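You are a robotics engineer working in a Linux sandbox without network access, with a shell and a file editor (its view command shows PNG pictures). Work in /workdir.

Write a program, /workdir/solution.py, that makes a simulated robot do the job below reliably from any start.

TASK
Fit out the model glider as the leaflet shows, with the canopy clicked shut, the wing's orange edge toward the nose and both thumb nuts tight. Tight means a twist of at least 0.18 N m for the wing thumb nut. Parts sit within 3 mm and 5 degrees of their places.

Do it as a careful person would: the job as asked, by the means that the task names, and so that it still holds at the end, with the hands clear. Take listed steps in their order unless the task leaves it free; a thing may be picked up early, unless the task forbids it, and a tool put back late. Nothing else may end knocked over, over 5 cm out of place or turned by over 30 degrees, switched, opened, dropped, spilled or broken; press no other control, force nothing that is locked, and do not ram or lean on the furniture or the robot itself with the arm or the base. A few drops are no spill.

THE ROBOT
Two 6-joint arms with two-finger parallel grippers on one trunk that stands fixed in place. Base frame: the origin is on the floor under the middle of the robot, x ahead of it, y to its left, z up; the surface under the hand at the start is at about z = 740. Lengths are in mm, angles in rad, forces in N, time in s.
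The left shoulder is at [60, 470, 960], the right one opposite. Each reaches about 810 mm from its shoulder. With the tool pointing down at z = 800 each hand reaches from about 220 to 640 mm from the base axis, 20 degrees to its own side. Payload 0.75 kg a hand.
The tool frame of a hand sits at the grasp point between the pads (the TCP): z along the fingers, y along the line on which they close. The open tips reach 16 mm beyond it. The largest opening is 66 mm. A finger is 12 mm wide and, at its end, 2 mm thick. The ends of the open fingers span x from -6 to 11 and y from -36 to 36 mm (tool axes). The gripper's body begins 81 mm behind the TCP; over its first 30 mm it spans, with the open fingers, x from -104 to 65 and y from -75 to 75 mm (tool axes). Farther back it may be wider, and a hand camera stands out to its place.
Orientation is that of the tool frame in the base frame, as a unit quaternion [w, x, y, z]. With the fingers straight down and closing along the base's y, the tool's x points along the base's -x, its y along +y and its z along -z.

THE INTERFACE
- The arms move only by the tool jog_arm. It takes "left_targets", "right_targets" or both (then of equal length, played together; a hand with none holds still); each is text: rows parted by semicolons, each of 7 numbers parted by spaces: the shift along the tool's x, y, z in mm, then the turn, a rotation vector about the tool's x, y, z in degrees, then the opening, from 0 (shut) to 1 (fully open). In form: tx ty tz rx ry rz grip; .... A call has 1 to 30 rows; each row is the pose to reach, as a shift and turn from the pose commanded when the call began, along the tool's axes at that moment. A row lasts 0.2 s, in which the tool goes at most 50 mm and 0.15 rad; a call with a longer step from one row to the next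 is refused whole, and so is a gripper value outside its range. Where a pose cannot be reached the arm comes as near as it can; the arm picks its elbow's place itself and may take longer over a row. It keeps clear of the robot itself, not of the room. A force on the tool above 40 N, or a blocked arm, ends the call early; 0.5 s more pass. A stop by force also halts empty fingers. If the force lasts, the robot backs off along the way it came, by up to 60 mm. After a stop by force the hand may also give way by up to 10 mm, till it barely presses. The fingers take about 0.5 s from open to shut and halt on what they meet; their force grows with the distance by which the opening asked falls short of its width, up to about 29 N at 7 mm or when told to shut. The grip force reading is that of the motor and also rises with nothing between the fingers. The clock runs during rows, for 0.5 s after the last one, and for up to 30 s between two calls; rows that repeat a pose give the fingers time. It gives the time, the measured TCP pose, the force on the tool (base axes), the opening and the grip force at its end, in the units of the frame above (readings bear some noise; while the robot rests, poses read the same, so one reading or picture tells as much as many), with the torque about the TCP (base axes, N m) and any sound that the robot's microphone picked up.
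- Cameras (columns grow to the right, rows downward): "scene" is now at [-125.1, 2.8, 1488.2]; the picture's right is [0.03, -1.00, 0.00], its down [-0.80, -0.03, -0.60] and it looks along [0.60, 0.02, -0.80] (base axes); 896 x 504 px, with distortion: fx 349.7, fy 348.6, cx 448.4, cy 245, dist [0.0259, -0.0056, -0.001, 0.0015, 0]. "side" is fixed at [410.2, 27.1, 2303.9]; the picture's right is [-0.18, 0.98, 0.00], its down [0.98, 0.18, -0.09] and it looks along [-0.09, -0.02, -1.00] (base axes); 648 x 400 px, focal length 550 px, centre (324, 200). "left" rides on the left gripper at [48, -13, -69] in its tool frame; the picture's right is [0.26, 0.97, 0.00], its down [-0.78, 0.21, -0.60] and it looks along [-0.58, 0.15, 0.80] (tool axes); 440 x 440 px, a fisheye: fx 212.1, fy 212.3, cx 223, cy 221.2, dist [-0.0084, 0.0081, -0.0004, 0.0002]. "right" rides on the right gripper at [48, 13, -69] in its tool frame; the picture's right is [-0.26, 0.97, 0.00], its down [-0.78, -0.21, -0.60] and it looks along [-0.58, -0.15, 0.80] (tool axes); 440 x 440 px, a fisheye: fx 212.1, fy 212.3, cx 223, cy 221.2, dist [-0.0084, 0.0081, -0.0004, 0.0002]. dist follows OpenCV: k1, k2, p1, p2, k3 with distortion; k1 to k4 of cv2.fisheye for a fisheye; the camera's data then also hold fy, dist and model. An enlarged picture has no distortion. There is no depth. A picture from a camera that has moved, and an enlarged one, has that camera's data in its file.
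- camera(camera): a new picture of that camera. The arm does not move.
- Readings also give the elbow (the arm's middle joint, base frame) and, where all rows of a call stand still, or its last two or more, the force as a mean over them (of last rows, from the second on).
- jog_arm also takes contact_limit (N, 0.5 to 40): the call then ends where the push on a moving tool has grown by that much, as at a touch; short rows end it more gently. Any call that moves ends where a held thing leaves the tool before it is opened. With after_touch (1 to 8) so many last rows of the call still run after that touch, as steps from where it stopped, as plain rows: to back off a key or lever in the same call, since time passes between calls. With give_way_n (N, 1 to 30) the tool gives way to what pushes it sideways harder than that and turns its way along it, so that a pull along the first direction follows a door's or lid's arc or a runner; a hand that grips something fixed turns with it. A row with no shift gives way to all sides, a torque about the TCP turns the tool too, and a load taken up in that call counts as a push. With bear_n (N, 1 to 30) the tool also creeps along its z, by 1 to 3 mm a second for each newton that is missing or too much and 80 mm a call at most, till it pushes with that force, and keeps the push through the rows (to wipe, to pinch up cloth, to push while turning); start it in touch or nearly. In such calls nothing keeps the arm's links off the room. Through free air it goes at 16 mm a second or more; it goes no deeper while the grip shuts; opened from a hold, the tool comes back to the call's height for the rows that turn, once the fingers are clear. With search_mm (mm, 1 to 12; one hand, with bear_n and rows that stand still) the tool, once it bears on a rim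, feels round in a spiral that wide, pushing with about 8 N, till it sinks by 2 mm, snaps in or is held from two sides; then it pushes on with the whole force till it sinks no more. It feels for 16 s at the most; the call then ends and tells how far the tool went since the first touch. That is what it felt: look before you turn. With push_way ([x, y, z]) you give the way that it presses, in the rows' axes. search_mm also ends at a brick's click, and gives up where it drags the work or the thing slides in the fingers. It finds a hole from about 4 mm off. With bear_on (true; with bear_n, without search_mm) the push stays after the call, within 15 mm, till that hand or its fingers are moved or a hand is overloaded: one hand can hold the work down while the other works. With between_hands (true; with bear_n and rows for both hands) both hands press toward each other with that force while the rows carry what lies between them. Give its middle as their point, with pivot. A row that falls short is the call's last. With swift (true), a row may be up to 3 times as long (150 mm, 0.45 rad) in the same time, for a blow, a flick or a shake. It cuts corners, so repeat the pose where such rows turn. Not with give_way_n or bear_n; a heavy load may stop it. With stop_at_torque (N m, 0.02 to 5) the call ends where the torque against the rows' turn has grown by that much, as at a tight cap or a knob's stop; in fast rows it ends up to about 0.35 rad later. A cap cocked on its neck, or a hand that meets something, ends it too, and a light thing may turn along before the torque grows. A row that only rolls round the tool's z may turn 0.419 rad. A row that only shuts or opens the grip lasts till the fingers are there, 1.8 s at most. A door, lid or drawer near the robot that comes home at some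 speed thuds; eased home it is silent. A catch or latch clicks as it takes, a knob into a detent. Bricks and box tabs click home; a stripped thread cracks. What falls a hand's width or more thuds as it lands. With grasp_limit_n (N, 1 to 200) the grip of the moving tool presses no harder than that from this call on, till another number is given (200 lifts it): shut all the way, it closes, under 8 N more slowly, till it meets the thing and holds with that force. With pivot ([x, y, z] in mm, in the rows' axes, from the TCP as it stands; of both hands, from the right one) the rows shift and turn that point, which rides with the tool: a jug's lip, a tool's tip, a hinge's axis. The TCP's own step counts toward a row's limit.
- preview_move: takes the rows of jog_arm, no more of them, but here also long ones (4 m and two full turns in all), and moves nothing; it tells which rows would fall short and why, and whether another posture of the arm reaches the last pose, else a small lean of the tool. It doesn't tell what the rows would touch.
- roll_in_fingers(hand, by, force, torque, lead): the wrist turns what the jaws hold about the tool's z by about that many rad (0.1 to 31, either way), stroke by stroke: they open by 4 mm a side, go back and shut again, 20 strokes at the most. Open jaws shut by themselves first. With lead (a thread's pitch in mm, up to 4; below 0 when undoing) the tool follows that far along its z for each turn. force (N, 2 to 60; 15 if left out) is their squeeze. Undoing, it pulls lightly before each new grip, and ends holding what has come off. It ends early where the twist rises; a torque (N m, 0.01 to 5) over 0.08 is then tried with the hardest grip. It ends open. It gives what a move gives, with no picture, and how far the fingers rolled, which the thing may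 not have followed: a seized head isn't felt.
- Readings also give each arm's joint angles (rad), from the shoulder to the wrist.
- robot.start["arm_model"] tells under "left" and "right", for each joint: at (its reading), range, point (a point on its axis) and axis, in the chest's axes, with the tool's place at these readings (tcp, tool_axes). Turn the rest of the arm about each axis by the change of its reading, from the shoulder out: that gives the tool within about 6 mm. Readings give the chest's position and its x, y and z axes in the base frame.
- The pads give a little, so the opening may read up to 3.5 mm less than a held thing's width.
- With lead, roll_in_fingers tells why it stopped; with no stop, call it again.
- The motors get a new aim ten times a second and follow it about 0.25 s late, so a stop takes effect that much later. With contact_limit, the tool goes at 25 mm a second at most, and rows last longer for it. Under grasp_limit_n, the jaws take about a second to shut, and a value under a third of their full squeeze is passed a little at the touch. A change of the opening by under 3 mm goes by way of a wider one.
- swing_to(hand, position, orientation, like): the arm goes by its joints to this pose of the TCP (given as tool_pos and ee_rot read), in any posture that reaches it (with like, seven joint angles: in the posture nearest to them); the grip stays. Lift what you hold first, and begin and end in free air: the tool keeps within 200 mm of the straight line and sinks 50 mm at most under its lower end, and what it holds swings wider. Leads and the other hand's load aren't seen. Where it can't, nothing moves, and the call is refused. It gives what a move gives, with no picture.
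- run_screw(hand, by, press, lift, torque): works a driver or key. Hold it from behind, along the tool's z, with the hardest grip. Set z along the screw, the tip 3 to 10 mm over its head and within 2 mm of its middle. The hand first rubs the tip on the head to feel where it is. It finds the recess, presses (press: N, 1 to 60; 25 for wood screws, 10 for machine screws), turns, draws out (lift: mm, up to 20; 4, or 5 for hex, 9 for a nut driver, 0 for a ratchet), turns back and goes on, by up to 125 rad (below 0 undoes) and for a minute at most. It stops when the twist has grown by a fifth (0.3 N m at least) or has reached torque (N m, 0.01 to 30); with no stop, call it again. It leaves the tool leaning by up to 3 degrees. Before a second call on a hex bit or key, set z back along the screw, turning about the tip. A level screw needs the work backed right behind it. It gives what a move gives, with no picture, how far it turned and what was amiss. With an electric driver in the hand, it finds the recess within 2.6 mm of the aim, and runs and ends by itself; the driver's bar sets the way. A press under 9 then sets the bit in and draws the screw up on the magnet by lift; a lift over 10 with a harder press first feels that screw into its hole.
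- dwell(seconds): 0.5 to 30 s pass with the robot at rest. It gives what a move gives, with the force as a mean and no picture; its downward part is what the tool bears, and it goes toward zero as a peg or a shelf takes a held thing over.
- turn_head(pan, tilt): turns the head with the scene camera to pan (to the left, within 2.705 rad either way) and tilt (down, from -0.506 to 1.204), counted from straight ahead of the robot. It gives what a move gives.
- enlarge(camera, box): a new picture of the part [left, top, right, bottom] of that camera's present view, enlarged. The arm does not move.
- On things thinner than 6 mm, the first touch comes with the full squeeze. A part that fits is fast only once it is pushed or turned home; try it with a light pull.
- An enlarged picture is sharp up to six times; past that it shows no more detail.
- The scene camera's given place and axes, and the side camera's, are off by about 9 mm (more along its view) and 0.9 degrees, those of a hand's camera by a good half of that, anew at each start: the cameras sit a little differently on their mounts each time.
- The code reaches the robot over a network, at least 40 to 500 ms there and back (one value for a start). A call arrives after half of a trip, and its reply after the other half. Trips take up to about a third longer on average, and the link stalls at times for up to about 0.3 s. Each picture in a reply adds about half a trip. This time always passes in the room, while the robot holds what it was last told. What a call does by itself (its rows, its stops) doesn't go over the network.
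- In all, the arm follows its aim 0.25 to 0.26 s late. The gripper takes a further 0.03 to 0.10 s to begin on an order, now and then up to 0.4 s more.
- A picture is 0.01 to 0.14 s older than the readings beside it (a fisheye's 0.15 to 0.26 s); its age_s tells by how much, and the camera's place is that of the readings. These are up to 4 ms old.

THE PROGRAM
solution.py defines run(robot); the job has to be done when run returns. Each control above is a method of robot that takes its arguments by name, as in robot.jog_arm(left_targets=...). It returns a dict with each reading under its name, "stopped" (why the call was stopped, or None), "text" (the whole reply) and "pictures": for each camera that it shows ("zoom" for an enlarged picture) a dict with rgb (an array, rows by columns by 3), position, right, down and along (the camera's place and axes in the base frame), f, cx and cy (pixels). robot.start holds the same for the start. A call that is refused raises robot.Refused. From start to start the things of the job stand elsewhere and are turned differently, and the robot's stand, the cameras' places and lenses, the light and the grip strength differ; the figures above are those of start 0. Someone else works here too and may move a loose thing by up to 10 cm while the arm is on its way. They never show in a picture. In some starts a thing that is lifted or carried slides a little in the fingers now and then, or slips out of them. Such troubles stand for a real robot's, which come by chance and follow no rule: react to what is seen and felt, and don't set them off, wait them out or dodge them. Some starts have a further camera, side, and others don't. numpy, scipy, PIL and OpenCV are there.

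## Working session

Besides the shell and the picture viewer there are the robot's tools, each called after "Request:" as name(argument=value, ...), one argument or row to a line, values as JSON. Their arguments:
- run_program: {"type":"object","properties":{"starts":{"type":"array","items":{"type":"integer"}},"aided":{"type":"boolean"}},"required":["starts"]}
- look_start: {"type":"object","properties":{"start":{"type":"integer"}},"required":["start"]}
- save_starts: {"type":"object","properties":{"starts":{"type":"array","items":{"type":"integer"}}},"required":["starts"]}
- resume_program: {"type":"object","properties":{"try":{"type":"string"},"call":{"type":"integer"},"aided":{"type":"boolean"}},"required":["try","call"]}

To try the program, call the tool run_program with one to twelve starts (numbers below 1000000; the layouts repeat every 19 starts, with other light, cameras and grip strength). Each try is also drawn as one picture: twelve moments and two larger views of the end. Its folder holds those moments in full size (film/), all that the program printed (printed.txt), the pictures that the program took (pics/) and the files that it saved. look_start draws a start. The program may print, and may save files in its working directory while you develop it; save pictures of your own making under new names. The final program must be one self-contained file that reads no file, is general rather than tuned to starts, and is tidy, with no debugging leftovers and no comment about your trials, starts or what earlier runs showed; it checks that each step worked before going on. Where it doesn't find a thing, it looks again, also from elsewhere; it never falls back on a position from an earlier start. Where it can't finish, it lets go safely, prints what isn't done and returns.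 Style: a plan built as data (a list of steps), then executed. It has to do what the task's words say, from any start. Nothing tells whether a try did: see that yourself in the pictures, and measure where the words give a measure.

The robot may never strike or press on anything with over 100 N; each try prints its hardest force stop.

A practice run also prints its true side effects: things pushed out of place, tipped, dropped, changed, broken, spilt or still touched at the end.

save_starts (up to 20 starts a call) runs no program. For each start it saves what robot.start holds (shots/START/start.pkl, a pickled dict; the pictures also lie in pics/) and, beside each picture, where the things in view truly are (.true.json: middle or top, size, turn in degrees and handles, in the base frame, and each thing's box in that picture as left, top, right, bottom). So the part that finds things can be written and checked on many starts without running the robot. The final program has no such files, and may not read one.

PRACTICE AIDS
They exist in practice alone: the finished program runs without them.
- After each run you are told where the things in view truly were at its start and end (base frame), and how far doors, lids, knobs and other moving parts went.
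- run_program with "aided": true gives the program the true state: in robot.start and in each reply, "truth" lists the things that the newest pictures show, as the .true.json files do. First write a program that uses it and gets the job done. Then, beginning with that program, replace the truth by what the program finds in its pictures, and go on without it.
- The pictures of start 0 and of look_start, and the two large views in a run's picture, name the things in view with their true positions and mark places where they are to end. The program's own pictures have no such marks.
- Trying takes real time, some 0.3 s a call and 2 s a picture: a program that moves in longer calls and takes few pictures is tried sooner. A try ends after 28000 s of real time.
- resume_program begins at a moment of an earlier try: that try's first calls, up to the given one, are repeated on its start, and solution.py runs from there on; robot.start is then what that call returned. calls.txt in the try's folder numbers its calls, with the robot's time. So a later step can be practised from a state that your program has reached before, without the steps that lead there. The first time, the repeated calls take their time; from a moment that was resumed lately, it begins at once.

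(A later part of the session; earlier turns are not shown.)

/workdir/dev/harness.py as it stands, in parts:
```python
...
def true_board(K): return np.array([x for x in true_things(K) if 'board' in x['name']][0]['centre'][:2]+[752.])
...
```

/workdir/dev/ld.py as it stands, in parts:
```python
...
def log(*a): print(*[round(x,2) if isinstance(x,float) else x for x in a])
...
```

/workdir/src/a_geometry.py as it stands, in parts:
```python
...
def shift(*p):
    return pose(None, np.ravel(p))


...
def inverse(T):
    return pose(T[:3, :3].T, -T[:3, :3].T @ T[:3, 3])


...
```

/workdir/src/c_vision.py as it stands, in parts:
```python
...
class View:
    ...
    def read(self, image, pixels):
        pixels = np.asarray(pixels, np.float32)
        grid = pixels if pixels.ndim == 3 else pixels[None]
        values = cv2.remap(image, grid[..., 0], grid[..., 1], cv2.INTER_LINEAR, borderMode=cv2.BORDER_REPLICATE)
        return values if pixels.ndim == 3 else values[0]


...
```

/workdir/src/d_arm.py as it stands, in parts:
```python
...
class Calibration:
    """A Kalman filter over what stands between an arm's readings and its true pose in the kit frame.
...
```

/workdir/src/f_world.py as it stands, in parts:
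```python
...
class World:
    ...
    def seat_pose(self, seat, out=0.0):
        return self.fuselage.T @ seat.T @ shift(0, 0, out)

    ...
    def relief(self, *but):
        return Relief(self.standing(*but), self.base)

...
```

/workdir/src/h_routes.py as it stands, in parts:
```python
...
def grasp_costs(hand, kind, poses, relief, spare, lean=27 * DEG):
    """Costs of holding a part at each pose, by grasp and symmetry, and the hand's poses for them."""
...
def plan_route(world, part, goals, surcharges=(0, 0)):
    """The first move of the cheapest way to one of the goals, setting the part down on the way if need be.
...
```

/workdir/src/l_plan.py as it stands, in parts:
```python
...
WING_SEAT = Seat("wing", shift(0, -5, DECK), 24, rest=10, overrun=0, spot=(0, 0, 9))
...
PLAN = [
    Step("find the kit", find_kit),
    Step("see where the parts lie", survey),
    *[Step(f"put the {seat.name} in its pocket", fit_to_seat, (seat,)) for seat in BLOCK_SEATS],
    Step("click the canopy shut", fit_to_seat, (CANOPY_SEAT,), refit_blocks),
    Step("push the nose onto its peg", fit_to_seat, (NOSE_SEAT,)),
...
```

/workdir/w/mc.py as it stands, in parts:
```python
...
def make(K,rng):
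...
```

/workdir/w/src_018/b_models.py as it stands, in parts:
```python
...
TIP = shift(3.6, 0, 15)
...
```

```bash
cd /workdir && cat src/e_parts.py && sed -n 30,200p w/mc.py && cat dev/ld.py
```

```text
# ---------------------------------------------------------------- parts and the ways to hold them

def spins(count):
    return np.array([turn(Z, 2 * np.pi * k / count) for k in range(count)])


def half_turns(centre):
    return np.array([np.eye(4)] + [shift(centre) @ turn(axis, np.pi) @ shift(-np.array(centre)) for axis in (X, Y, Z)])


Grasp = namedtuple("Grasp", "hand width cost")


def fan(point, across, width, cost=0.0, tips=(0, 0, 0)):
    """Grasps that close along one line of a part, with the fingers coming from every side.

    The fingertips are off the point by tips, in the hand's axes.
    """
    first = np.cross(across, Z if abs(across[2]) < 0.5 else X)
    ways = [rotation(across * angle) @ first for angle in np.arange(0, 360, 7.5) * DEG]
    return [Grasp(pose(np.c_[np.cross(y, z), y, z], point) @ shift(tips), width, cost) for z in ways for y in (across, -across)]


class Kind:
    """A kind of part: its looks, its symmetries, the sides it can rest on and the ways to grasp it.

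    The rests are directions in the part that may point up, each with the cost of setting it down so.
    The mix-ups are moves after which the part looks nearly the same. The leans are further directions
    that may point up when it leans on something.
    """

    def __init__(self, shape, paint, symmetries, rests, grasps, mix_ups=(), leans=()):
        self.shape, self.paint, self.symmetries, self.rests = shape, paint, symmetries, rests
        self.round = len(symmetries) > 12
        self.centre = (shape.corners.min(0) + shape.corners.max(0)) / 2
        self.radius = np.linalg.norm(shape.corners - self.centre, axis=1).max()
        self.girth = min(np.ptp(shape.corners, axis=0).mean() / 2, 25)
        self.grain = min(self.radius, 45) / 14
        self.leans = [unit(np.array(up, float)) for up in leans]
        self.mix_ups = [shift(self.centre) @ T @ shift(-self.centre) for T in mix_ups]
        self.skin = shape.along_edges(np.arange(len(shape.edge_solid)), 0.0)
        self.skin = self.skin[np.unique((self.skin / 5).round(), axis=0, return_index=True)[1]]
        kept, seen = [], set()
        for grasp in grasps:
            if key(grasp.hand) not in seen and shape.depth_inside(apply(grasp.hand, BODY_SKIN), 5) <= 0:
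                kept.append(grasp)
                seen.update(key(T) for T in symmetries @ grasp.hand)
        self.grasps = kept

    def yaws(self, up, step):
        """The headings that differ for the part when it rests with a direction up."""
        return np.arange(0, 6.28 / (self.symmetries[:, :3, :3] @ up @ up > 0.99).sum(), step)

    def resting(self, up, yaw, x, y, floor):
        """The pose in which the part rests on a floor with its middle over a point."""
        T = turn(Z, yaw) @ pose(swing_onto(up, Z)) @ shift(-self.centre)
        return shift(x, y, floor - apply(T, self.shape.corners)[:, 2].min()) @ T

    def nearest(self, T, to):
        """Of the poses that look like T, the one that is turned least from another pose."""
        if self.round:
            return pose(swing_onto(to[:3, 2], T[:3, 2]) @ to[:3, :3], T[:3, 3])
        alike = T @ self.symmetries
        return alike[np.einsum("nij,ij->n", alike[:, :3, :3], to[:3, :3]).argmax()]

    def oddness(self, T):
        """A handicap for a pose in which the part hardly ever lies."""
        return 0.06 * (self.radius > 40 and self.symmetries[:, 2, 2].min() > 0 and T[2, 2] < 0.7)

    def differ(self, A, B, shift_mm=6.0, turn_deg=20.0):
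        """Whether the part looks different at two poses."""
        twist = twist_between(self.nearest(A, B) @ shift(self.centre), B @ shift(self.centre))
        return np.linalg.norm(twist[:3]) > shift_mm or np.linalg.norm(twist[3:]) > turn_deg * DEG


def key(T):
    return tuple((T[:3].ravel() + 1e-4).round(2))


def block_kind(paint, length):
    centre = (0, 0, 12)
    grasps = [g for across, width in ((X, 26), (Y, length), (Z, 24)) for g in fan(centre, across, width, tips=(0, 0, -1))]
    quarters = [turn(axis, 90 * DEG) for axis in (X, Y, Z)] + [turn(unit(X + Y + Z), angle * DEG) for angle in (120, 240)]
    mix_ups = {24: quarters[1:3], 28: quarters, 40: quarters[1:2]}[length]
    symmetries, rests = half_turns(centre), [(Z, 0), (X, 0), (Y, 0)]
    if length == 24:
        symmetries, rests = np.vstack([symmetries, symmetries @ shift(centre) @ quarters[0] @ shift(0, 0, -12)]), rests[:2]
    return Kind(block(paint, length), paint, symmetries, rests, grasps, mix_ups, [(0, 2, 5), (2, 0, 5), (5, 2, 0), (5, 0, 2)])


ONE = np.eye(4)[None]
KINDS = {
    "ballast": block_kind("gold", 24),
    "battery": block_kind("blue", 40),
    "logger": block_kind("green", 28),
    "canopy": Kind(CANOPY, "black", spins(2), [(Z, 0), (X, 1), (-Z, 1), (Y, 3)],
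                   fan((0, 0, 15), X, 40) + fan((0, 18, 15), X, 40, 0.3) + fan((0, 0, 16), Z, 32, 0.5),
                   [turn(Y, angle * DEG) for angle in (90, 180, 270)] + [shift(0, 18, 0), shift(0, -18, 0)], [(0, 1, 7), (1, 0, 3)]),
    "nose": Kind(NOSE, "orange", spins(24), [(Z, 0), (X, 3)], fan((0, 0, 13), X, 32, tips=(0, 0, 2))),
    "tailplane": Kind(TAILPLANE, "white", half_turns((0, 0, 4)), [(Z, 0)],
                      fan((0, 0, 4), Y, 46, tips=(0, 0, 1.5)) + fan((20, 0, 4), Y, 46, 0.4, tips=(0, 0, 1.5))),
    "fin": Kind(FIN, "orange", ONE, [(Z, 1), (X, 0), (-X, 0)],
                fan((0, 0, 6), X, 13) + fan((0, -8, 40), X, 6.5, 1.5) + fan((0, 0, 7), Y, 46, 1)),
    "wing": Kind(WING, "orange", ONE, [(Z, 0), (-Z, 9)],
                 [g for x in (0, -20, 20, -40, 40) for g in fan((x, 0, 4.5), Y, 56, (x / 35) ** 2, tips=(0, 0, 1.5))]),
    "nut": Kind(NUT, "red", spins(24), [(Z, 0), (-Z, 0), (X, 1.5)],
                fan((0, 0, 10), X, 25.5, tips=(0, 0, 1)) + fan((0, 0, 7.5), Z, 15, 2, tips=(0, 0, 3)), [turn(X, np.pi)], [X + Z, X - Z]),
    "sensor": Kind(SENSOR, "steel", spins(6), [(Z, 1.5), (Y, 0)],
                   fan((0, 0, 14), Y, 17, tips=(0, 0, 1)) + fan((0, 0, 15), X, 19.5, 2, tips=(0, 0, 2))
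                   + fan((0, 0, 18), Z, 36, 2, tips=(0, 0, 3))
                   + [g for across in (X, Y) for g in fan((0, 0, 26), across, 16.3, 3, tips=(0, 0, 1.5))],
                   leans=[(0, 3, 1), (0, 3, -1), (3, 0, 1), (3, 0, -1)]),
}


# Where the kit's holders keep a part. These are the first places to look at.
HOLDERS = {"wing": shift(-100, 0, 10) @ turn(Z, 90 * DEG), "tailplane": shift(40, -270, 10),
           "fin": shift(75, -370, 0), "nose": shift(90, 322, 34) @ turn(X, -90 * DEG)}


class Part(Body):
    """One part of the kit. Its pose is None as long as it hasn't been found."""

    def __init__(self, name, T=None):
        self.name, self.kind = name, KINDS[name]
        super().__init__(self.kind.shape, T)
        self.seat = None
        self.tried = []
        self.holder = HOLDERS.get(name)
        self.expected = name in HOLDERS
        self.last_seen = np.array([0, -330 if name in ("nut", "sensor") else 330, 0.0]) if self.holder is None else self.holder[:3, 3]

    def middle(self):
        return apply(self.T, self.kind.centre)

    def in_holder(self):
        return self.holder is not None and not self.kind.differ(self.T, self.holder)

    def lose(self, near):
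        self.T, self.seat, self.last_seen = None, None, near * (1, 1, 0)


# A seat is a part's pose on the fuselage. The part slides home along its own z, over the depth. It is let go
# when it has the rest to go, or else pushed on by the overrun. The spot is where fingertips can press it
# home, in the part's frame. The props are places along the fuselage where the other hand can hold it down meanwhile.
Seat = namedtuple("Seat", "name T depth rest overrun spot props", defaults=(0, 2, None, ()))


# ---------------------------------------------------------------- clearance

def surroundings(x, y):
    """The height to keep above at places round the board."""
    behind = x - BOARD_HALF[0]
    zones = [
        # The leaflet stands behind the board, between other people's things.
        ((behind > 70) & (np.abs(y - 28) < 270), np.minimum(1.5 * behind - 85, 270)),
        (behind > np.where(y < 0, 110, 175), 75),
        # Higher benches with tall things on them flank the table.
        ((y < -545) | (y > 745), 112),
        ((y < -635) | (y < -562) & (np.abs(x + 140) < 45), 285)]
    return np.max([np.where(zone, top, -BOARD_THICKNESS) for zone, top in zones], axis=0)


class Relief:
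    """The height of everything that a hand must stay above, as maps over the kit frame."""
    CELL = 2.0
    CORNER = np.array([-560, -800])
    SIZE = np.array([500, 800])
    GROWTH = (1, 2, 6)

    def __init__(self, bodies, base):
        x, y = np.meshgrid(*[c + self.CELL * (np.arange(n) + 0.5) for c, n in zip(self.CORNER, self.SIZE)], indexing="ij")
        height = surroundings(x, y).astype(np.float32)
        ahead, left = np.moveaxis(apply(inverse(base), np.stack([x, y, 0 * x], -1))[..., :2], -1, 0)
        from_shoulder = np.hypot(ahead - SHOULDER["left"][0], np.abs(left) - SHOULDER["left"][1])
        for region, top in ((ahead < 172, 835), (from_shoulder < 105, 850), (from_shoulder < 92, 1010)):
            height[region] = np.maximum(height[region], top + base[2, 3])
        for body in bodies:
            for solid in body.shape.solids:
                rows, columns = self.cells(apply(body.T, solid.corners))
                patch = slice(rows.min(), rows.max() + 1), slice(columns.min(), columns.max() + 1)
                height[patch] = np.maximum(height[patch], solid.top(body.T, x[patch], y[patch]))
        self.maps = [cv2.dilate(height, cv2.getStructuringElement(cv2.MORPH_ELLIPSE, (2 * n + 1,) * 2)) for n in self.GROWTH]

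    def cells(self, points):
        cells = np.clip(((points[..., :2] - self.CORNER) / self.CELL).astype(int), 0, self.SIZE - 1)
        return cells[..., 0], cells[..., 1]

    def above(self, poses, points, growth):
        """For each pose, how high the lowest of the points is over the relief."""
        poses = poses.astype(np.float32)
        moved = points.astype(np.float32) @ np.swapaxes(poses[:, :3, :3], 1, 2) + poses[:, None, :3, 3]
        return (moved[..., 2] - self.maps[growth][self.cells(moved)]).min(1)

    def clearance(self, poses, gap):
        """Room under a hand whose fingers move between the given openings, beyond what it needs."""
        def both(points):
            return np.vstack([(points + (0, g / 2, 0)) * (1, side, 1) for g in np.ravel(gap) for side in (-1, 1)])
        return np.minimum.reduce([self.above(poses, both(FINGER_SKIN), 0),
                                  self.above(poses, both(SHANK_SKIN), 1) - 1,
                                  self.above(poses, BODY_SKIN, 2) - 4])
        if all(hard_to_get_at(w,p) for p in loose): out.append('HARD(%s %s %.0f)'%(seat.name,loose[0].middle().round(),pick_cost(w,loose[0],w.relief(loose[0]))))
        helping=prop_costs(w,seat)
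        if n==0 and seat.props: out.append('h'+str(np.round(helping).tolist()).replace('.0','').replace(' ',''))
        rs=[(r,p) for p in loose for r in [plan_route(w,p,w.seat_pose(seat,seat.rest)[None],helping)] if r]
        if not rs: out.append('NOROUTE '+seat.name); p=loose[0]; break
        r,p=min(rs,key=lambda x:x[0].cost)
        if n==0: c=r.cost
        if r.staging is None: out.append('%s%s%.0f%s'%(seat.name[:3],r.hand.side[0].upper(),c,'+'*n)+('!' if r.cost>MARGINAL else '')); break
        p.T=r.staging
    else: out.append('LOOP '+seat.name)
    p.T,p.seat=w.seat_pose(seat),seat
def slide(w,goal,out,rng):
    for n in range(4):
        try: h,g,leg=plan_slide(w,goal)
        except Trouble as e: out.append('NOSLIDE'); return
        w.move_glider(shift(*rng.normal(0,5,2),0)@leg@turn(Z,rng.normal(0,2.5)*DEG))
        if is_near(w.fuselage.T,goal,25,10): break
    out.append('slide%s%s%s'%(h.side[0],tw(w.glider_home,w.fuselage.T)[[0,1,5]].round().astype(int),'+'*n))
def clear(w,to_come,out):
    for p in [p for p in w.parts if p.name in('nut','sensor') and not p.seat]:
        later=relief_with(w,to_come,p)
        if pick_cost(w,p,later)>pick_cost(w,p,w.relief(p))+1.2:
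            spots,costs=staging_poses(p.kind,later); r=plan_route(w,p,spots)
            if r: p.T=spots[np.argmin(costs+grasp_costs(r.hand,p.kind,spots,later,14)[0].min((1,2)))]; out.append('aside')
            else: out.append('NOASIDE')
for K in map(int,sys.argv[2:]):
    rng=np.random.default_rng(K+100*int(sys.argv[1])); w=make(K,rng); out=[]; t=time.time()
    for st in PLAN:
        f,a=st.skill,st.arguments
        if f is fit_to_seat and not any(p.seat is a[0] for p in w.parts): fit_seat(w,a[0],out,rng)
        elif f is look_over:
            for s in a[1:]:
                p=[p for p in w.parts if p.seat is s][0]; r=plan_route(w,p,p.T[None],prop_costs(w,s)); out.append('again'+(r.hand.side[0]+'%.0f'%r.cost+('STAGE' if r.staging is not None else '') if r else 'NONE'))
        elif f is make_room_for: clear(w,[Body(KINDS[s.name].shape,w.seat_pose(s)) for s in a],out)
        elif f is bring_within_reach:
            g=handiest_place(w,a)
            if g is not w.fuselage.T: clear(w,glider_at(w,g),out); slide(w,g,out,rng)
        elif f is tighten:
            try: h,g=plan_strokes(w,[p for p in w.parts if p.seat is a[0]][0]); out.append('turn%s%d/%.0f'%(h.side[0],len(g),angle_between(g[0][:3,2],-Z)/DEG))
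            except Trouble: out.append('NOTURN')
        elif f is put_glider_back and not is_near(w.fuselage.T,w.glider_home,25,14): slide(w,w.glider_home,out,rng)
    print(K,*out,'%.0fs'%(time.time()-t),flush=True)
# offline: src + harness in one namespace
import sys,glob,os
sys.path.insert(0,'/workdir/dev')
for f in sorted(glob.glob('/workdir/src/*.py'))+['/workdir/dev/harness.py']: exec(compile(open(f).read(),f,'exec'))
from mont import mont
def log(*a): print(*[round(x,2) if isinstance(x,float) else x for x in a])
def pic(f):
    d=json.load(open(f[:-4]+'.json')); d['rgb']=cv2.imread(f)[...,::-1].copy(); return d
def replay_zoom(d,view):
    zs=[f for f in sorted(glob.glob(d+'/pics/*_zoom.json')) if np.linalg.norm(np.array(json.load(open(f))['position'])-view.given[:3,3])<.45]
    zs=[f[:-5]+'.png' for f in zs]
    def zoom(world,hand,v,point,span):
        c=View(pic(zs.pop(0) if len(zs)>1 else zs[0])); c.T,c.masks=v.T@inverse(v.given)@c.given,v.masks; World.lastzoom=c; return c
    World.zoom=zoom; return len(zs)
_undump=undump
def undump(f):
    r=_undump(f)
    for p in r[0].parts:
        if not hasattr(p,'tried'): p.tried=[]
        if not hasattr(p,'expected'): p.expected=p.holder is not None; p.holder=HOLDERS.get(p.name)
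    return r
```

```bash
cd /workdir && sed -n 1,135p src/j_skills.py && sed -n 420,580p src/j_skills.py
```

```text
# ---------------------------------------------------------------- picking up and setting down

ELBOW_ROOM = Shape(("table", box(-60, 60, -60, 60, 0, 10)))


def check_hold(hand):
    """Notes it if the part has left the fingers."""
    if hand.holding and hand.gap < max(2.0, 0.5 * hand.held_gap):
        part, hand.holding = hand.holding, None
        part.lose(hand.pose()[:3, 3])
        raise Trouble(f"the {part.name} slipped out of the fingers")


def way_up(T):
    """The steepest direction in which fingers at a pose can leave a thing without brushing it."""
    return unit(Z - T[2, 1] * T[:3, 1])


def take_hold(world, part, route):
    """Shuts the fingers on a part. Tells whether they have it; if not, the part is to be planned for anew."""
    hand, planned, width = route.hand, part.T, route.grasp.width
    part.tried.append(route.pick)
    make_way_for(world, hand)
    travel(world, hand, shift(HOVER * way_up(route.pick)) @ route.pick, opening=FULL_GAP, rest=1)
    if not confirm(world, hand, part) or part.kind.differ(part.T, planned, 12, 7):
        return False
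    part.T = part.kind.nearest(part.T, planned)
    target, relief = part.T @ inverse(planned) @ route.pick, world.relief(part)
    opening, up = widest_opening(relief, target, width), way_up(target)
    target = shift(np.clip(0.5 - relief.clearance(target[None], (width, opening))[0], 0, 3) * up) @ target
    above = min(np.ptp(apply(part.T, part.shape.corners)[:, 2]) + 4, 28)
    if hand.go(shift(above * up) @ target, step=12, opening=opening, rest=1):
        raise Trouble(f"something is in the way above the {part.name}")
    hand.settle(shift(above * up) @ target, up, 1.8, 2)
    if hand.go(shift(1.5 * up) @ target, step=7, rest=1):
        raise Trouble(f"something is in the way beside the {part.name}")
    world.look(hand)
    hand.settle(target, unit(target[:3, 1]), 1.0, 3)
    hand.grip(0)
    if not width - 5 < hand.gap < width + 3:
        hand.grip(opening)
        hand.go(shift(HOVER * up) @ hand.pose(), step=12)
        return False
    hand.holding, hand.held_gap, part.seat, part.tried = part, hand.gap, None, []
    # The fingers push the part to the middle between them.
    hand.hold = inverse(hand.pose()) @ part.T
    hand.hold[1, 3] -= (inverse(hand.pose()) @ target)[1, 3]
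    return True


def pick_up(world, part, route):
    """As take_hold, and lifts the part."""
    if not take_hold(world, part, route):
        return False
    hand = route.hand
    if part.name == "nose" and apply(part.T, part.shape.corners)[:, 2].min() > 12:
        hand.go(shift(30 * part.T[:3, 2]) @ hand.pose(), step=5, free=False)
    hand.go(raised(hand.pose(), 30), step=10)
    check_hold(hand)
    return True


def let_go(world, hand):
    """Opens the fingers and draws them away."""
    opening = widest_opening(world.relief(), hand.pose(), hand.gap + 2)
    part, hand.holding = hand.holding, None
    part.T = hand.pose() @ hand.hold
    hand.grip(opening)
    hand.go(shift(45 * way_up(hand.pose())) @ hand.pose(), step=10)
    hand.grip(FULL_GAP)


def set_down(world, hand, wish=None):
    """Puts the held part down on the board, as wished if that can be done."""
    part, relief = hand.holding, world.relief()
    world.look(hand)
    goal = None if wish is None else plan_place(hand, wish[None], 0, relief)
    if goal is None:
        goal = plan_place(hand, *staging_poses(part.kind, relief), relief)
    if goal is None:
        goal = plan_place(hand, poses_as_held(hand, relief), 0, relief)
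    if goal is None:
        raise Trouble(f"there is no way to put the {part.name} down")
    travel(world, hand, raised(goal, 25) @ inverse(hand.hold), rest=1)
    check_hold(hand)
    world.look(hand)
    hand.go(raised(goal, 4) @ inverse(hand.hold), step=7, rest=1)
    hand.settle(raised(goal, 2) @ inverse(hand.hold), X, 1.2, 2)
    hand.creep(raised(goal, -1) @ inverse(hand.hold), X, free=False)
    hand.relax()
    let_go(world, hand)
    part.T = goal


def hard_to_get_at(world, part):
    return part.T is not None and pick_cost(world, part, world.relief(part)) > MARGINAL


def get_at(world, part):
    """Looks closely at a part that is hard to pick up, and moves aside a loose neighbour that is to blame."""
    if not confirm(world, aim_camera(world, part.middle(), 70), part) or not hard_to_get_at(world, part):
        return
    neighbours = [other for other in world.parts if other is not part and other.T is not None and not other.seat
                  and np.linalg.norm(other.middle() - part.middle()) < other.kind.radius + 130]
    costs = [max(pick_cost(world, part, world.relief(part, other)), pick_cost(world, other, world.relief(other))) for other in neighbours]
    if min(costs, default=np.inf) < MARGINAL:
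        other = neighbours[int(np.argmin(costs))]
        put_aside(world, other, Relief(world.standing(other) + [Body(ELBOW_ROOM, shift(part.middle()))], world.base))


def fetch(world, seat):
    """Gets a part into a hand in such a way that it can go to its seat. Returns the hand."""
    for number in range(12):
        goals = world.seat_pose(seat, seat.rest)[None]
        hand, staging = next((h for h in world.hands.values() if h.holding), None), None
        if not hand:
            loose = [part for part in world.parts if part.name == seat.name and not part.seat]
            find_parts(world, loose)
            if number % 3 == 0 and all(hard_to_get_at(world, part) for part in loose):
                get_at(world, loose[0])
                find_parts(world, loose)
            helping = prop_costs(world, seat)
            routes = [(route, part) for part in loose for route in [plan_route(world, part, goals, helping)] if route]
            if not routes:
                raise Trouble(f"no hand can bring the {seat.name} to its place")
            route, part = min(routes, key=lambda r: r[0].cost)
            if not pick_up(world, part, route):
                continue
            hand, staging = route.hand, route.staging
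        if staging is None and hand.holding.name == seat.name and plan_place(hand, goals, 0, world.relief()) is not None:
            return hand
        set_down(world, hand, staging)
    raise Trouble(f"can't get hold of the {seat.name}")



def fit_to_seat(world, seat):
    part = occupant(world, seat)
    if part:
        hand = aim_camera(world, part.middle(), 70)
    else:
        hand = fetch(world, seat)
        part = hand.holding
        insert(world, hand, seat)
    secure(world, hand, part)


def put_aside(world, part, relief):
    """Tries once to move a loose part to a spot on the board that is free in a relief."""
    spots, costs = staging_poses(part.kind, relief)
    route = plan_route(world, part, spots)
    if route and pick_up(world, part, route):
        set_down(world, route.hand, plan_place(route.hand, spots, costs, relief))


def relief_with(world, to_come, *but):
    """The relief as it will be when some bodies have been added about where they are meant to be."""
    added = [Body(body.shape, shift(x, y, 0) @ body.T) for body in to_come for x in (-10, 10) for y in (-15, 15)]
    return Relief(world.standing(*but) + added, world.base)


def clear_the_way(world, to_come):
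    """Moves the loose nuts and sensors that would be hard to get at once some bodies are in place."""
    for part in [p for p in world.parts if p.name in ("nut", "sensor") and not p.seat]:
        for _ in range(4):
            find_parts(world, [part])
            later = relief_with(world, to_come, part)
            if pick_cost(world, part, later) <= pick_cost(world, part, world.relief(part)) + 1.2:
                break
            put_aside(world, part, later)


# ---------------------------------------------------------------- sliding the glider on its stand

# Fingers astride the canopy, on the widest line of the hull.
HULL_GRIPS = np.array([shift(0, along, AXIS - 3) @ turn(Z, yaw * DEG) @ turn(Y, np.pi + lean * DEG)
                       for along in (60, 90, 120) for yaw in (90, 270) for lean in np.arange(-45, 46, 7.5)])
HULL_WIDTH = 47.6
STAND_RIM = skin(frustum((-55, 55, -80, 120, 2), (-55, 55, -80, 120, 3)), 8) + TIP[:3, 3]
# How far from its shoulder a hand can turn a nut while upright, set a sensor in with ease, and hold the glider down.
REACH = dict(nut=545, sensor=630, prop=680)


def slide_path(start, goal):
    return np.array([nudge(start, twist_between(start, goal) * share) for share in np.linspace(0, 1, 9)])


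def glider_at(world, T):
    return [Body(body.shape, T @ inverse(world.fuselage.T) @ body.T) for body in world.glider()]


def hull_costs(world, poses):
    """For each pose of the glider, each hand and each grip, what it costs to hold the hull."""
    crowded = tightness(world.relief().clearance(world.fuselage.T @ HULL_GRIPS, FULL_GAP)) + HULL_GRIPS[:, 1, 3] / 100
    return np.array([[strain(hand, T @ HULL_GRIPS) + crowded for hand in world.hands.values()] for T in poses])


def plan_slide(world, goal):
    """The hand and the grip with which to slide the glider toward a pose, and how far they get it."""
    path = slide_path(world.fuselage.T, goal)
    costs = hull_costs(world, path)
    costs = costs[0] + np.maximum.accumulate(costs)[3:] + np.linspace(8, 0, len(path) - 3)[:, None, None]
    if not np.isfinite(costs.min()):
        raise Trouble("no hand can slide the glider")
    leg, number, grip = np.unravel_index(costs.argmin(), costs.shape)
    return list(world.hands.values())[number], HULL_GRIPS[grip], path[3 + leg]


def is_near(T, goal, shift_mm, turn_deg):
    miss = twist_between(T, goal)
    return np.linalg.norm(miss[:3]) < shift_mm and abs(miss[5]) < turn_deg * DEG


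def drag_glider(world, hand, grip, goal):
    """Grips the hull and slides the glider over the board to about a pose."""
    make_way_for(world, hand)
    travel(world, hand, raised(world.fuselage.T @ grip, 60), opening=FULL_GAP, rest=1)
    world.look(hand)
    hand.go(world.fuselage.T @ grip, step=7, rest=1)
    hand.settle(world.fuselage.T @ grip, within=1.5, tries=2)
    hand.grip(0)
    if not HULL_WIDTH - 5 < hand.gap < HULL_WIDTH + 3:
        raise Trouble("the fingers missed the hull")
    grip, aim = inverse(world.fuselage.T) @ hand.pose(), goal
    for _ in range(3):
        hand.go(*(slide_path(world.fuselage.T, aim)[1:] @ grip), step=5, free=False, rest=1)
        world.move_glider(levelled(hand.pose() @ inverse(grip)))
        world.disturb(4, 3)
        world.look(hand)
        grip = shift(0, 0, grip[2, 3] - hand.pose()[2, 3]) @ inverse(world.fuselage.T) @ hand.pose()
        if is_near(world.fuselage.T, goal, 10, 5):
            break
        most = np.array([25, 25, 0, 0, 0, 0.3])
        aim = nudge(goal, np.clip(twist_between(world.fuselage.T, goal), -most, most))
    hand.relax()
    hand.grip(FULL_GAP)
    hand.go(raised(hand.pose(), 60), step=10)
    world.disturb(2, 1)
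    find_glider(world)


def slide_glider(world, goal):
    """Slides the glider to about a pose, with one hand after the other if it is far."""
    for _ in range(4):
        drag_glider(world, *plan_slide(world, goal))
        if is_near(world.fuselage.T, goal, 25, 10):
            return
    raise Trouble("the glider doesn't slide to where it should")


def reach_cost(world, T, seats):
    """How hard it is to fill some seats when the glider is at a pose."""
    shoulders = apply(world.base, list(SHOULDER.values()))[:, :2]
    loose = [part.last_seen if part.T is None else part.middle() for part in world.parts if not part.seat]
    distant = np.linalg.norm(shoulders - np.mean(loose, axis=0)[:2], axis=1) if loose else np.zeros(2)

    def overreach(points, job):
        distances = np.linalg.norm(apply(T, points)[:, None, :2] - shoulders, axis=2).min(0)
        return (np.clip(distances - REACH[job], 0, None) / 30) ** 2

    return sum((overreach([seat.T[:3, 3]], seat.name) + 1.5 * (distant > distant.min())
                + (overreach([(0, along, 0) for along in seat.props], "prop")[::-1] if seat.props else 0)).min() for seat in seats)


def handiest_place(world, seats):
    """The pose of the glider that is best for filling some seats, counting the bother of sliding it there."""
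    here, fixtures = world.fuselage.T, Relief([world.board], world.base)
    places = [shift(x, y, 0) @ world.glider_home @ turn(Z, yaw * DEG)
              for x, y, yaw in itertools.product((0, -10, -20), range(-150, 151, 30), range(-24, 25, 12))]
    places = [T for T in places if fixtures.above(slide_path(here, T)[2:], STAND_RIM, 0).min() > 0]
    holds, options = hull_costs(world, [here, world.glider_home] + places), [(reach_cost(world, here, seats), here)]
    for T, hold in zip(places, holds[2:]):
        # The glider goes only where one grip takes it, and one grip takes it back.
        grips = np.maximum(holds[:2], hold).min((1, 2))
        if grips.max() < MARGINAL:
            away = twist_between(world.glider_home, T)
            options.append((reach_cost(world, T, seats) + 1.5 + abs(away[1]) / 150 + abs(away[5]) / 0.7 + 0.3 * grips.mean(), T))
    options = [T for _, T in sorted(options, key=lambda o: o[0])]
    # Loose parts that the glider is in the way of must come free.
    covered = [part for part in world.parts
               if not part.seat and hard_to_get_at(world, part) and pick_cost(world, part, fixtures) < MARGINAL]
    return next((T for T in options if all(pick_cost(world, part, Relief([world.board] + glider_at(world, T), world.base))
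                                           < pick_cost(world, part, fixtures) + 1 for part in covered)), options[0])


def bring_within_reach(world, *seats):
    """Slides the glider to a handier place if that is worth it."""
    goal = handiest_place(world, seats)
    if goal is not world.fuselage.T:
        clear_the_way(world, glider_at(world, goal))
        slide_glider(world, goal)


def put_glider_back(world):
    """Slides the glider back if it doesn't stand about where it stood at first."""
    if not is_near(world.fuselage.T, world.glider_home, 25, 14):
```

```bash
cd /workdir && cat > w/wing.py <<'EOF'
import sys
src=open('/workdir/w/mc.py').read().split('for K in map(int')[0]; exec(src)
K=int(sys.argv[1]); rng=np.random.default_rng(0); w=make(K,rng); b0=shift(-true_board(K))
for st in PLAN:
    if st.skill is fit_to_seat:
        s=st.arguments[0]
        if s.name=='wing': break
        p=[p for p in w.parts if p.name==s.name and not p.seat][0]; p.T,p.seat=w.seat_pose(s),s
wing=[p for p in w.parts if p.name=='wing'][0]
for dz in (-10,0,10,20):
  for dx in (-10,0,10,20):
    w.base=shift(dx,0,dz)@b0
    for s,h in w.hands.items(): h.calibration=Calibration(s,w.base,inverse(TIP)@h.given_mount)
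    rel=w.relief(wing); o=[]
    for h in w.hands.values():
        pk=grasp_costs(h,wing.kind,wing.T[None],rel,10)[0][0].min(1); pl=grasp_costs(h,wing.kind,w.seat_pose(WING_SEAT,10)[None],rel,6)[0][0].min(1)
        o+=[h.side,pk.min(),pl.min(),(pk+pl).min()]
    r=plan_route(w,wing,w.seat_pose(WING_SEAT,10)[None])
    log(dz,dx,*o,r and r.cost)
EOF
python3 w/wing.py 12; cat src/f_world.py; grep -n "BODY_SKIN\|SHANK_SKIN\|FINGER_SKIN" src/b_models.py src/d_arm.py
```

```text
-10 -10 left 0.37 2.22 inf right 0.37 0.37 0.78 0.78
-10 0 left 0.37 1.94 inf right 0.37 0.37 0.74 0.74
-10 10 left 10.95 1.75 inf right 10.33 0.37 11.64 11.64
-10 20 left inf 1.59 inf right inf 0.37 inf None
0 -10 left 0.74 2.19 inf right 0.74 0.37 1.51 1.51
0 0 left 0.74 1.95 inf right 0.74 0.37 1.49 1.49
0 10 left inf 1.75 inf right inf 0.37 inf None
0 20 left inf 1.6 inf right inf 0.37 inf None
10 -10 left 1.16 2.21 inf right 1.11 0.37 1.82 1.82
10 0 left 1.13 1.97 inf right 1.15 0.37 1.82 1.82
10 10 left inf 1.78 inf right inf 0.37 inf None
10 20 left inf 1.62 inf right inf 0.37 inf None
20 -10 left 11.13 2.26 inf right 10.33 0.37 11.64 11.64
20 0 left 11.05 2.31 inf right 10.33 0.37 11.64 11.64
20 10 left inf 2.08 inf right inf 0.37 inf None
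20 20 left inf 1.82 inf right inf 0.37 inf None
# ---------------------------------------------------------------- keeping track of the work

WELL_SEEN = 0.42
# Fits of a held part: how far it starts out slid, its doubt, the reaches in the wide and in all views, and a handicap.
HOLD_TRIES = [(0, ((1.0, 0.6, 1.0), (1.2, 2, 0.8)), (), (16, 7, 3), 0),
              (0, ((4, 1, 4), (3, 10, 3)), (), (45, 20, 8, 3), 0.05),
              *[(slid, ((6, 1, 6), (3, 15, 3)), (35, 16), (25, 10, 4), 0.05) for slid in (0, -15, 15)]]


class World:
    """Where the board, the fuselage, the parts and the hands are believed to be."""
    FUSELAGE_FLOOR = spread((0.6, 0.6, 0.03), (0.03, 0.03, 0.25))

    def __init__(self, robot):
        self.robot = robot
        self.sounds = []
        self.hands = {side: Hand(robot, side, self.sounds) for side in ("left", "right")}
        self.table, self.board = Body(TABLE, np.eye(4)), Body(BOARD, np.eye(4))
        self.fuselage = Body(FUSELAGE, shift(10, 0, 0))
        self.fuselage_doubt = np.linalg.inv(spread((8, 8, 0.03), (0.03, 0.03, 3)))
        self.parts = [Part(name) for name in KINDS for _ in range(2 if name in ("nut", "sensor") else 1)]
        self.base = self.seen = self.glider_home = None
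        self.viewpoints = defaultdict(list)

    def other(self, hand):
        return self.hands["left" if hand.side == "right" else "right"]

    def held(self):
        return [hand.holding for hand in self.hands.values() if hand.holding]

    def glider(self):
        return [self.fuselage] + [part for part in self.parts if part.seat]

    def seat_pose(self, seat, out=0.0):
        return self.fuselage.T @ seat.T @ shift(0, 0, out)

    def standing(self, *but):
        """All bodies at rest whose places are known."""
        away = self.held() + list(but)
        return [self.board, self.fuselage] + [p for p in self.parts if p.T is not None and p not in away]

    def relief(self, *but):
        return Relief(self.standing(*but), self.base)

    def disturb(self, shift_mm=1.5, turn_deg=1.0):
        """Notes that the glider has been touched and may have slid."""
        self.fuselage_doubt = self.fuselage_doubt + np.linalg.inv(spread((shift_mm, shift_mm, 1e-3), (1e-3, 1e-3, turn_deg)))

    def scenery(self, view, *more):
        """The bodies in a view; the fingers in it only hide things."""
        return [self.table] + self.standing(*more) + view.masks + list(more)

    def support(self, body, view):
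        return Edges(view, body, self.scenery(view, *([body] if isinstance(body, Part) else []))).support()

    @staticmethod
    def guess_board(view, gaps):
        """The pose in the base frame at which the board best accounts for the colour of wood, with gaps of some size filled."""
        cell, guesses = 5, []
        colour = view.rgb.astype(np.float32) + 12
        yellow = np.clip((colour[..., 1] - colour[..., 2]) / colour.sum(2), 0, 0.12)
        grid = np.mgrid[-500:501:cell, -850:851:cell].transpose(1, 2, 0)
        pattern = np.pad(np.ones(2 * BOARD_HALF // cell, np.float32), 12)
        for yaw in np.arange(-45, 46, 2.5) * DEG:
            frame = shift(450, 0, TABLE_HEIGHT + BOARD_THICKNESS) @ turn(Z, yaw)
            pixels = view.project(apply(frame, np.c_[grid.reshape(-1, 2), np.zeros(grid.size // 2)]))
            wood = cv2.morphologyEx(view.read(yellow, pixels.reshape(grid.shape)), cv2.MORPH_CLOSE, np.ones((gaps // cell + 1, 1)))
            match = cv2.matchTemplate(wood, pattern, cv2.TM_CCOEFF_NORMED)
            corner = np.unravel_index(match.argmax(), match.shape)
            guesses.append((match.max(), frame @ shift(*(grid[corner] + (np.array(pattern.shape) - 1) * cell / 2), 0)))
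        return max(guesses, key=lambda g: g[0])[1]

    def find_board(self, picture):
        """Finds the board in a picture of the scene camera and sets up the kit frame. Tells whether it did."""
        view, kit, results = View(picture), [self.board, self.fuselage], []
        for guess in [T @ shift(0, along, 0) for T in [self.guess_board(view, gaps) for gaps in (0, 60, 120)] for along in (0, -25, 25)]:
            view.T, view.masks = inverse(guess) @ view.given, [Body(PLATFORM, inverse(guess), mask=True)]
            fit([(view, kit, self.scenery(view))], [unknown([view] + view.masks, spread((25, 25, 10), (1, 1, 2)))], (10, 6, 4, 3))
            results.append((np.mean([self.support(body, view) for body in kit]), view.T))
        support, view.T = max(results, key=lambda r: r[0])
        if support < 0.42:
            return False
        # The board lies level on the table, whatever the error of the camera's mount.
        seen, eye = view.given @ inverse(view.T), view.given[:3, 3]
        place = eye + swing_onto(seen[:3, 2], Z) @ (seen[:3, 3] - eye)
        self.base = inverse(pose(turn(Z, rotvec(seen)[2]), (*place[:2], TABLE_HEIGHT + BOARD_THICKNESS)))
        for side, hand in self.hands.items():
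            hand.calibration = Calibration(side, self.base, inverse(TIP) @ hand.given_mount)
        return True

    @staticmethod
    def find_fingers(hand, views):
        """Finds where the camera truly sits on a hand, from the outline of the open fingers."""
        fingers = Body(finger_pair(hand.gap, FINGER), np.eye(4))
        bodies = [fingers, Body(finger_pair(hand.gap, *KNUCKLE), np.eye(4), mask=True), Body(BACKDROP, np.eye(4))]
        given = inverse(TIP) @ hand.given_mount
        for view in views:
            view.T = given
        fit([(view, [fingers], bodies) for view in views], [unknown(views, spread((4, 4, 8), 0.4, given))], (35, 20, 8, 3))
        hand.calibration.mount = views[0].T
        return max(Edges(view, fingers, bodies).support() for view in views) > 0.6

    def snap(self, hand):
        """Takes a picture with a hand's camera, from where the hand's readings put it."""
        hand.come_to_rest()
        return View(self.robot.camera(camera=hand.side)["pictures"][hand.side])

    def zoom(self, hand, view, point, span):
        """An enlarged picture of the surroundings of a point in the hand's present view."""
        half = np.clip(view.focal[0] * np.arctan(span / np.linalg.norm(point - view.T[:3, 3])), 37, 115)
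        middle = np.clip(view.project(point)[0], half, view.size - half)
        box = [int(v) for v in np.r_[middle - half, middle + half]]
        close = View(self.robot.enlarge(camera=hand.side, box=box)["pictures"]["zoom"])
        close.T, close.masks = view.T @ inverse(view.given) @ close.given, view.masks
        return close

    def look(self, hand, view=None):
        """Learns from pictures where the hand, the glider and the part in the fingers are."""
        view, calibration, part = view or self.snap(hand), hand.calibration, hand.holding
        view.T = calibration.camera(hand.joints)
        view.masks = [Body(shape, hand.pose(), mask=True) for shape in (finger_pair(hand.gap, FINGER, *KNUCKLE), PALM)]
        view.masks.append(Body(PLATFORM, self.base, mask=True))
        views = [view]
        if part:
            part.T = hand.held_pose()
            views.append(self.zoom(hand, view, part.middle(), min(part.kind.radius + 15, 75)))
            self.fit_hold(hand, views)
            view.masks.append(Body(part.shape, hand.held_pose(), mask=True))
        covariance = self.track(views, calibration.doubt(hand.joints))
        calibration.learn(hand.joints, view.T, covariance)
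        if part:
            part.T = hand.held_pose()
        return view

    def glider_support(self, view):
        """How well a view bears out the glider's pose; None if it shows too little of the glider."""
        matches = np.concatenate([Edges(view, body, self.scenery(view)).matches() for body in self.glider()])
        return matches.mean() if len(matches) > 120 else None

    def move_glider(self, T):
        """Takes the fuselage to be at a new pose, with all that is fitted to it."""
        motion = T @ np.linalg.inv(self.fuselage.T)
        for body in self.glider():
            body.T = motion @ body.T

    def relocate(self, view, span, spacing):
        """Searches round the glider's place for one that suits a view clearly better. Tells whether there is one."""
        glider, before = self.glider(), self.fuselage.T
        results = [(max((self.seen or 0) + 0.07, 0.36), before)]
        for x, y in itertools.product(np.arange(-span, span + 1, spacing), repeat=2):
            self.move_glider(shift(x, y, 0) @ before)
            doubt = spread((0.6 * spacing, 0.6 * spacing, 0.03), (0.03, 0.03, 3 + spacing / 5))
            fit([(view, glider, self.scenery(view))], [unknown(glider, doubt)], (40, 20, 8, 3), 6)
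            results.append((self.glider_support(view) or 0, self.fuselage.T))
        best = max(results, key=lambda r: r[0])[1]
        self.move_glider(best)
        return best is not before

    def track(self, views, doubt):
        """As fit_views, with a search if the glider doesn't seem to be where it was."""
        cameras = views + views[0].masks
        before = [camera.T for camera in cameras]
        covariance = self.fit_views(views, doubt)
        if self.seen is not None and self.seen < WELL_SEEN and self.relocate(views[0], 16, 16):
            for camera, T in zip(cameras, before):
                camera.T = T
            self.disturb(2, 1)
            covariance = self.fit_views(views, doubt)
        return covariance

    def fit_views(self, views, doubt):
        """Fits the camera and the glider to a picture and its enlargements. Returns the covariance of the camera's pose."""
        view, glider = views[0], self.glider()
        unknowns = [unknown(views + view.masks, np.linalg.inv(doubt)), unknown(glider, np.linalg.inv(self.fuselage_doubt))]
        near = max(view.T[2, 3] - 50, 90)
        blur = view.focal[0] * np.sqrt(np.trace(doubt[:3, :3] + self.fuselage_doubt[:3, :3]) / near ** 2 + np.trace(doubt[3:, 3:]))
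        reaches = (45, 25, 12, 5, 3) if blur > 12 else (22, 8, 3) if blur > 5 else (12, 5, 3)
        sights = [(each, [self.board] + glider, self.scenery(each)) for each in views]
        seen = fit(sights[:1], unknowns, reaches)
        if len(views) > 1:
            seen = fit(sights, unknowns, (9, 4))
        covariance = np.linalg.inv(seen + block_diag(*[u.information for u in unknowns]))
        self.fuselage_doubt = np.diag(np.maximum(np.diag(covariance[6:, 6:]), 1 / np.diag(self.FUSELAGE_FLOOR)))
        self.seen = self.glider_support(view)
        return covariance[:6, :6]

    def fit_hold(self, hand, views):
        """Measures how the held part sits between the fingers, allowing that it has slid."""
        part, T, results = hand.holding, hand.pose(), []
        sights = [(view, [part], self.scenery(view, part)) for view in views]
        for slid, doubt, first, reaches, handicap in HOLD_TRIES:
            part.T = T @ shift(slid, 0, 0) @ hand.hold
            unknowns = [unknown([Body(None, T), part], spread(*doubt, T))]
            fit(sights[:1], unknowns, first)
            fit(sights, unknowns, reaches)
            results.append((np.mean([self.support(part, view) for view in views]) - handicap, inverse(T) @ part.T))
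            if results[-1][0] > 0.76:
                break
        hand.hold_support, hand.hold = max(results, key=lambda r: r[0])

    def fit_part(self, part, view, information, reaches):
        """Fits a part that stands still to a picture. Returns how well the picture bears it out."""
        fit([(view, [part], self.scenery(view, part))], [unknown([Body(None, shift(part.middle())), part], information)], reaches)
        return self.support(part, view)
src/b_models.py:109:FINGER_SKIN = skin(frustum((-1.3, 8.6, 0, 1.6, 16), (-8.8, 12.5, 2, 10.4, -4)), 5)
src/b_models.py:110:SHANK_SKIN = np.vstack([skin(frustum((-8.8, 12.5, 2, 10.4, -4), (-20.4, 18.5, 5.2, 24, -35)), 10),
src/b_models.py:112:BODY_SKIN = np.vstack([skin(frustum((-30, 30, -75, 75, -79), (-38, 38, -75, 75, -115)), 20),
```

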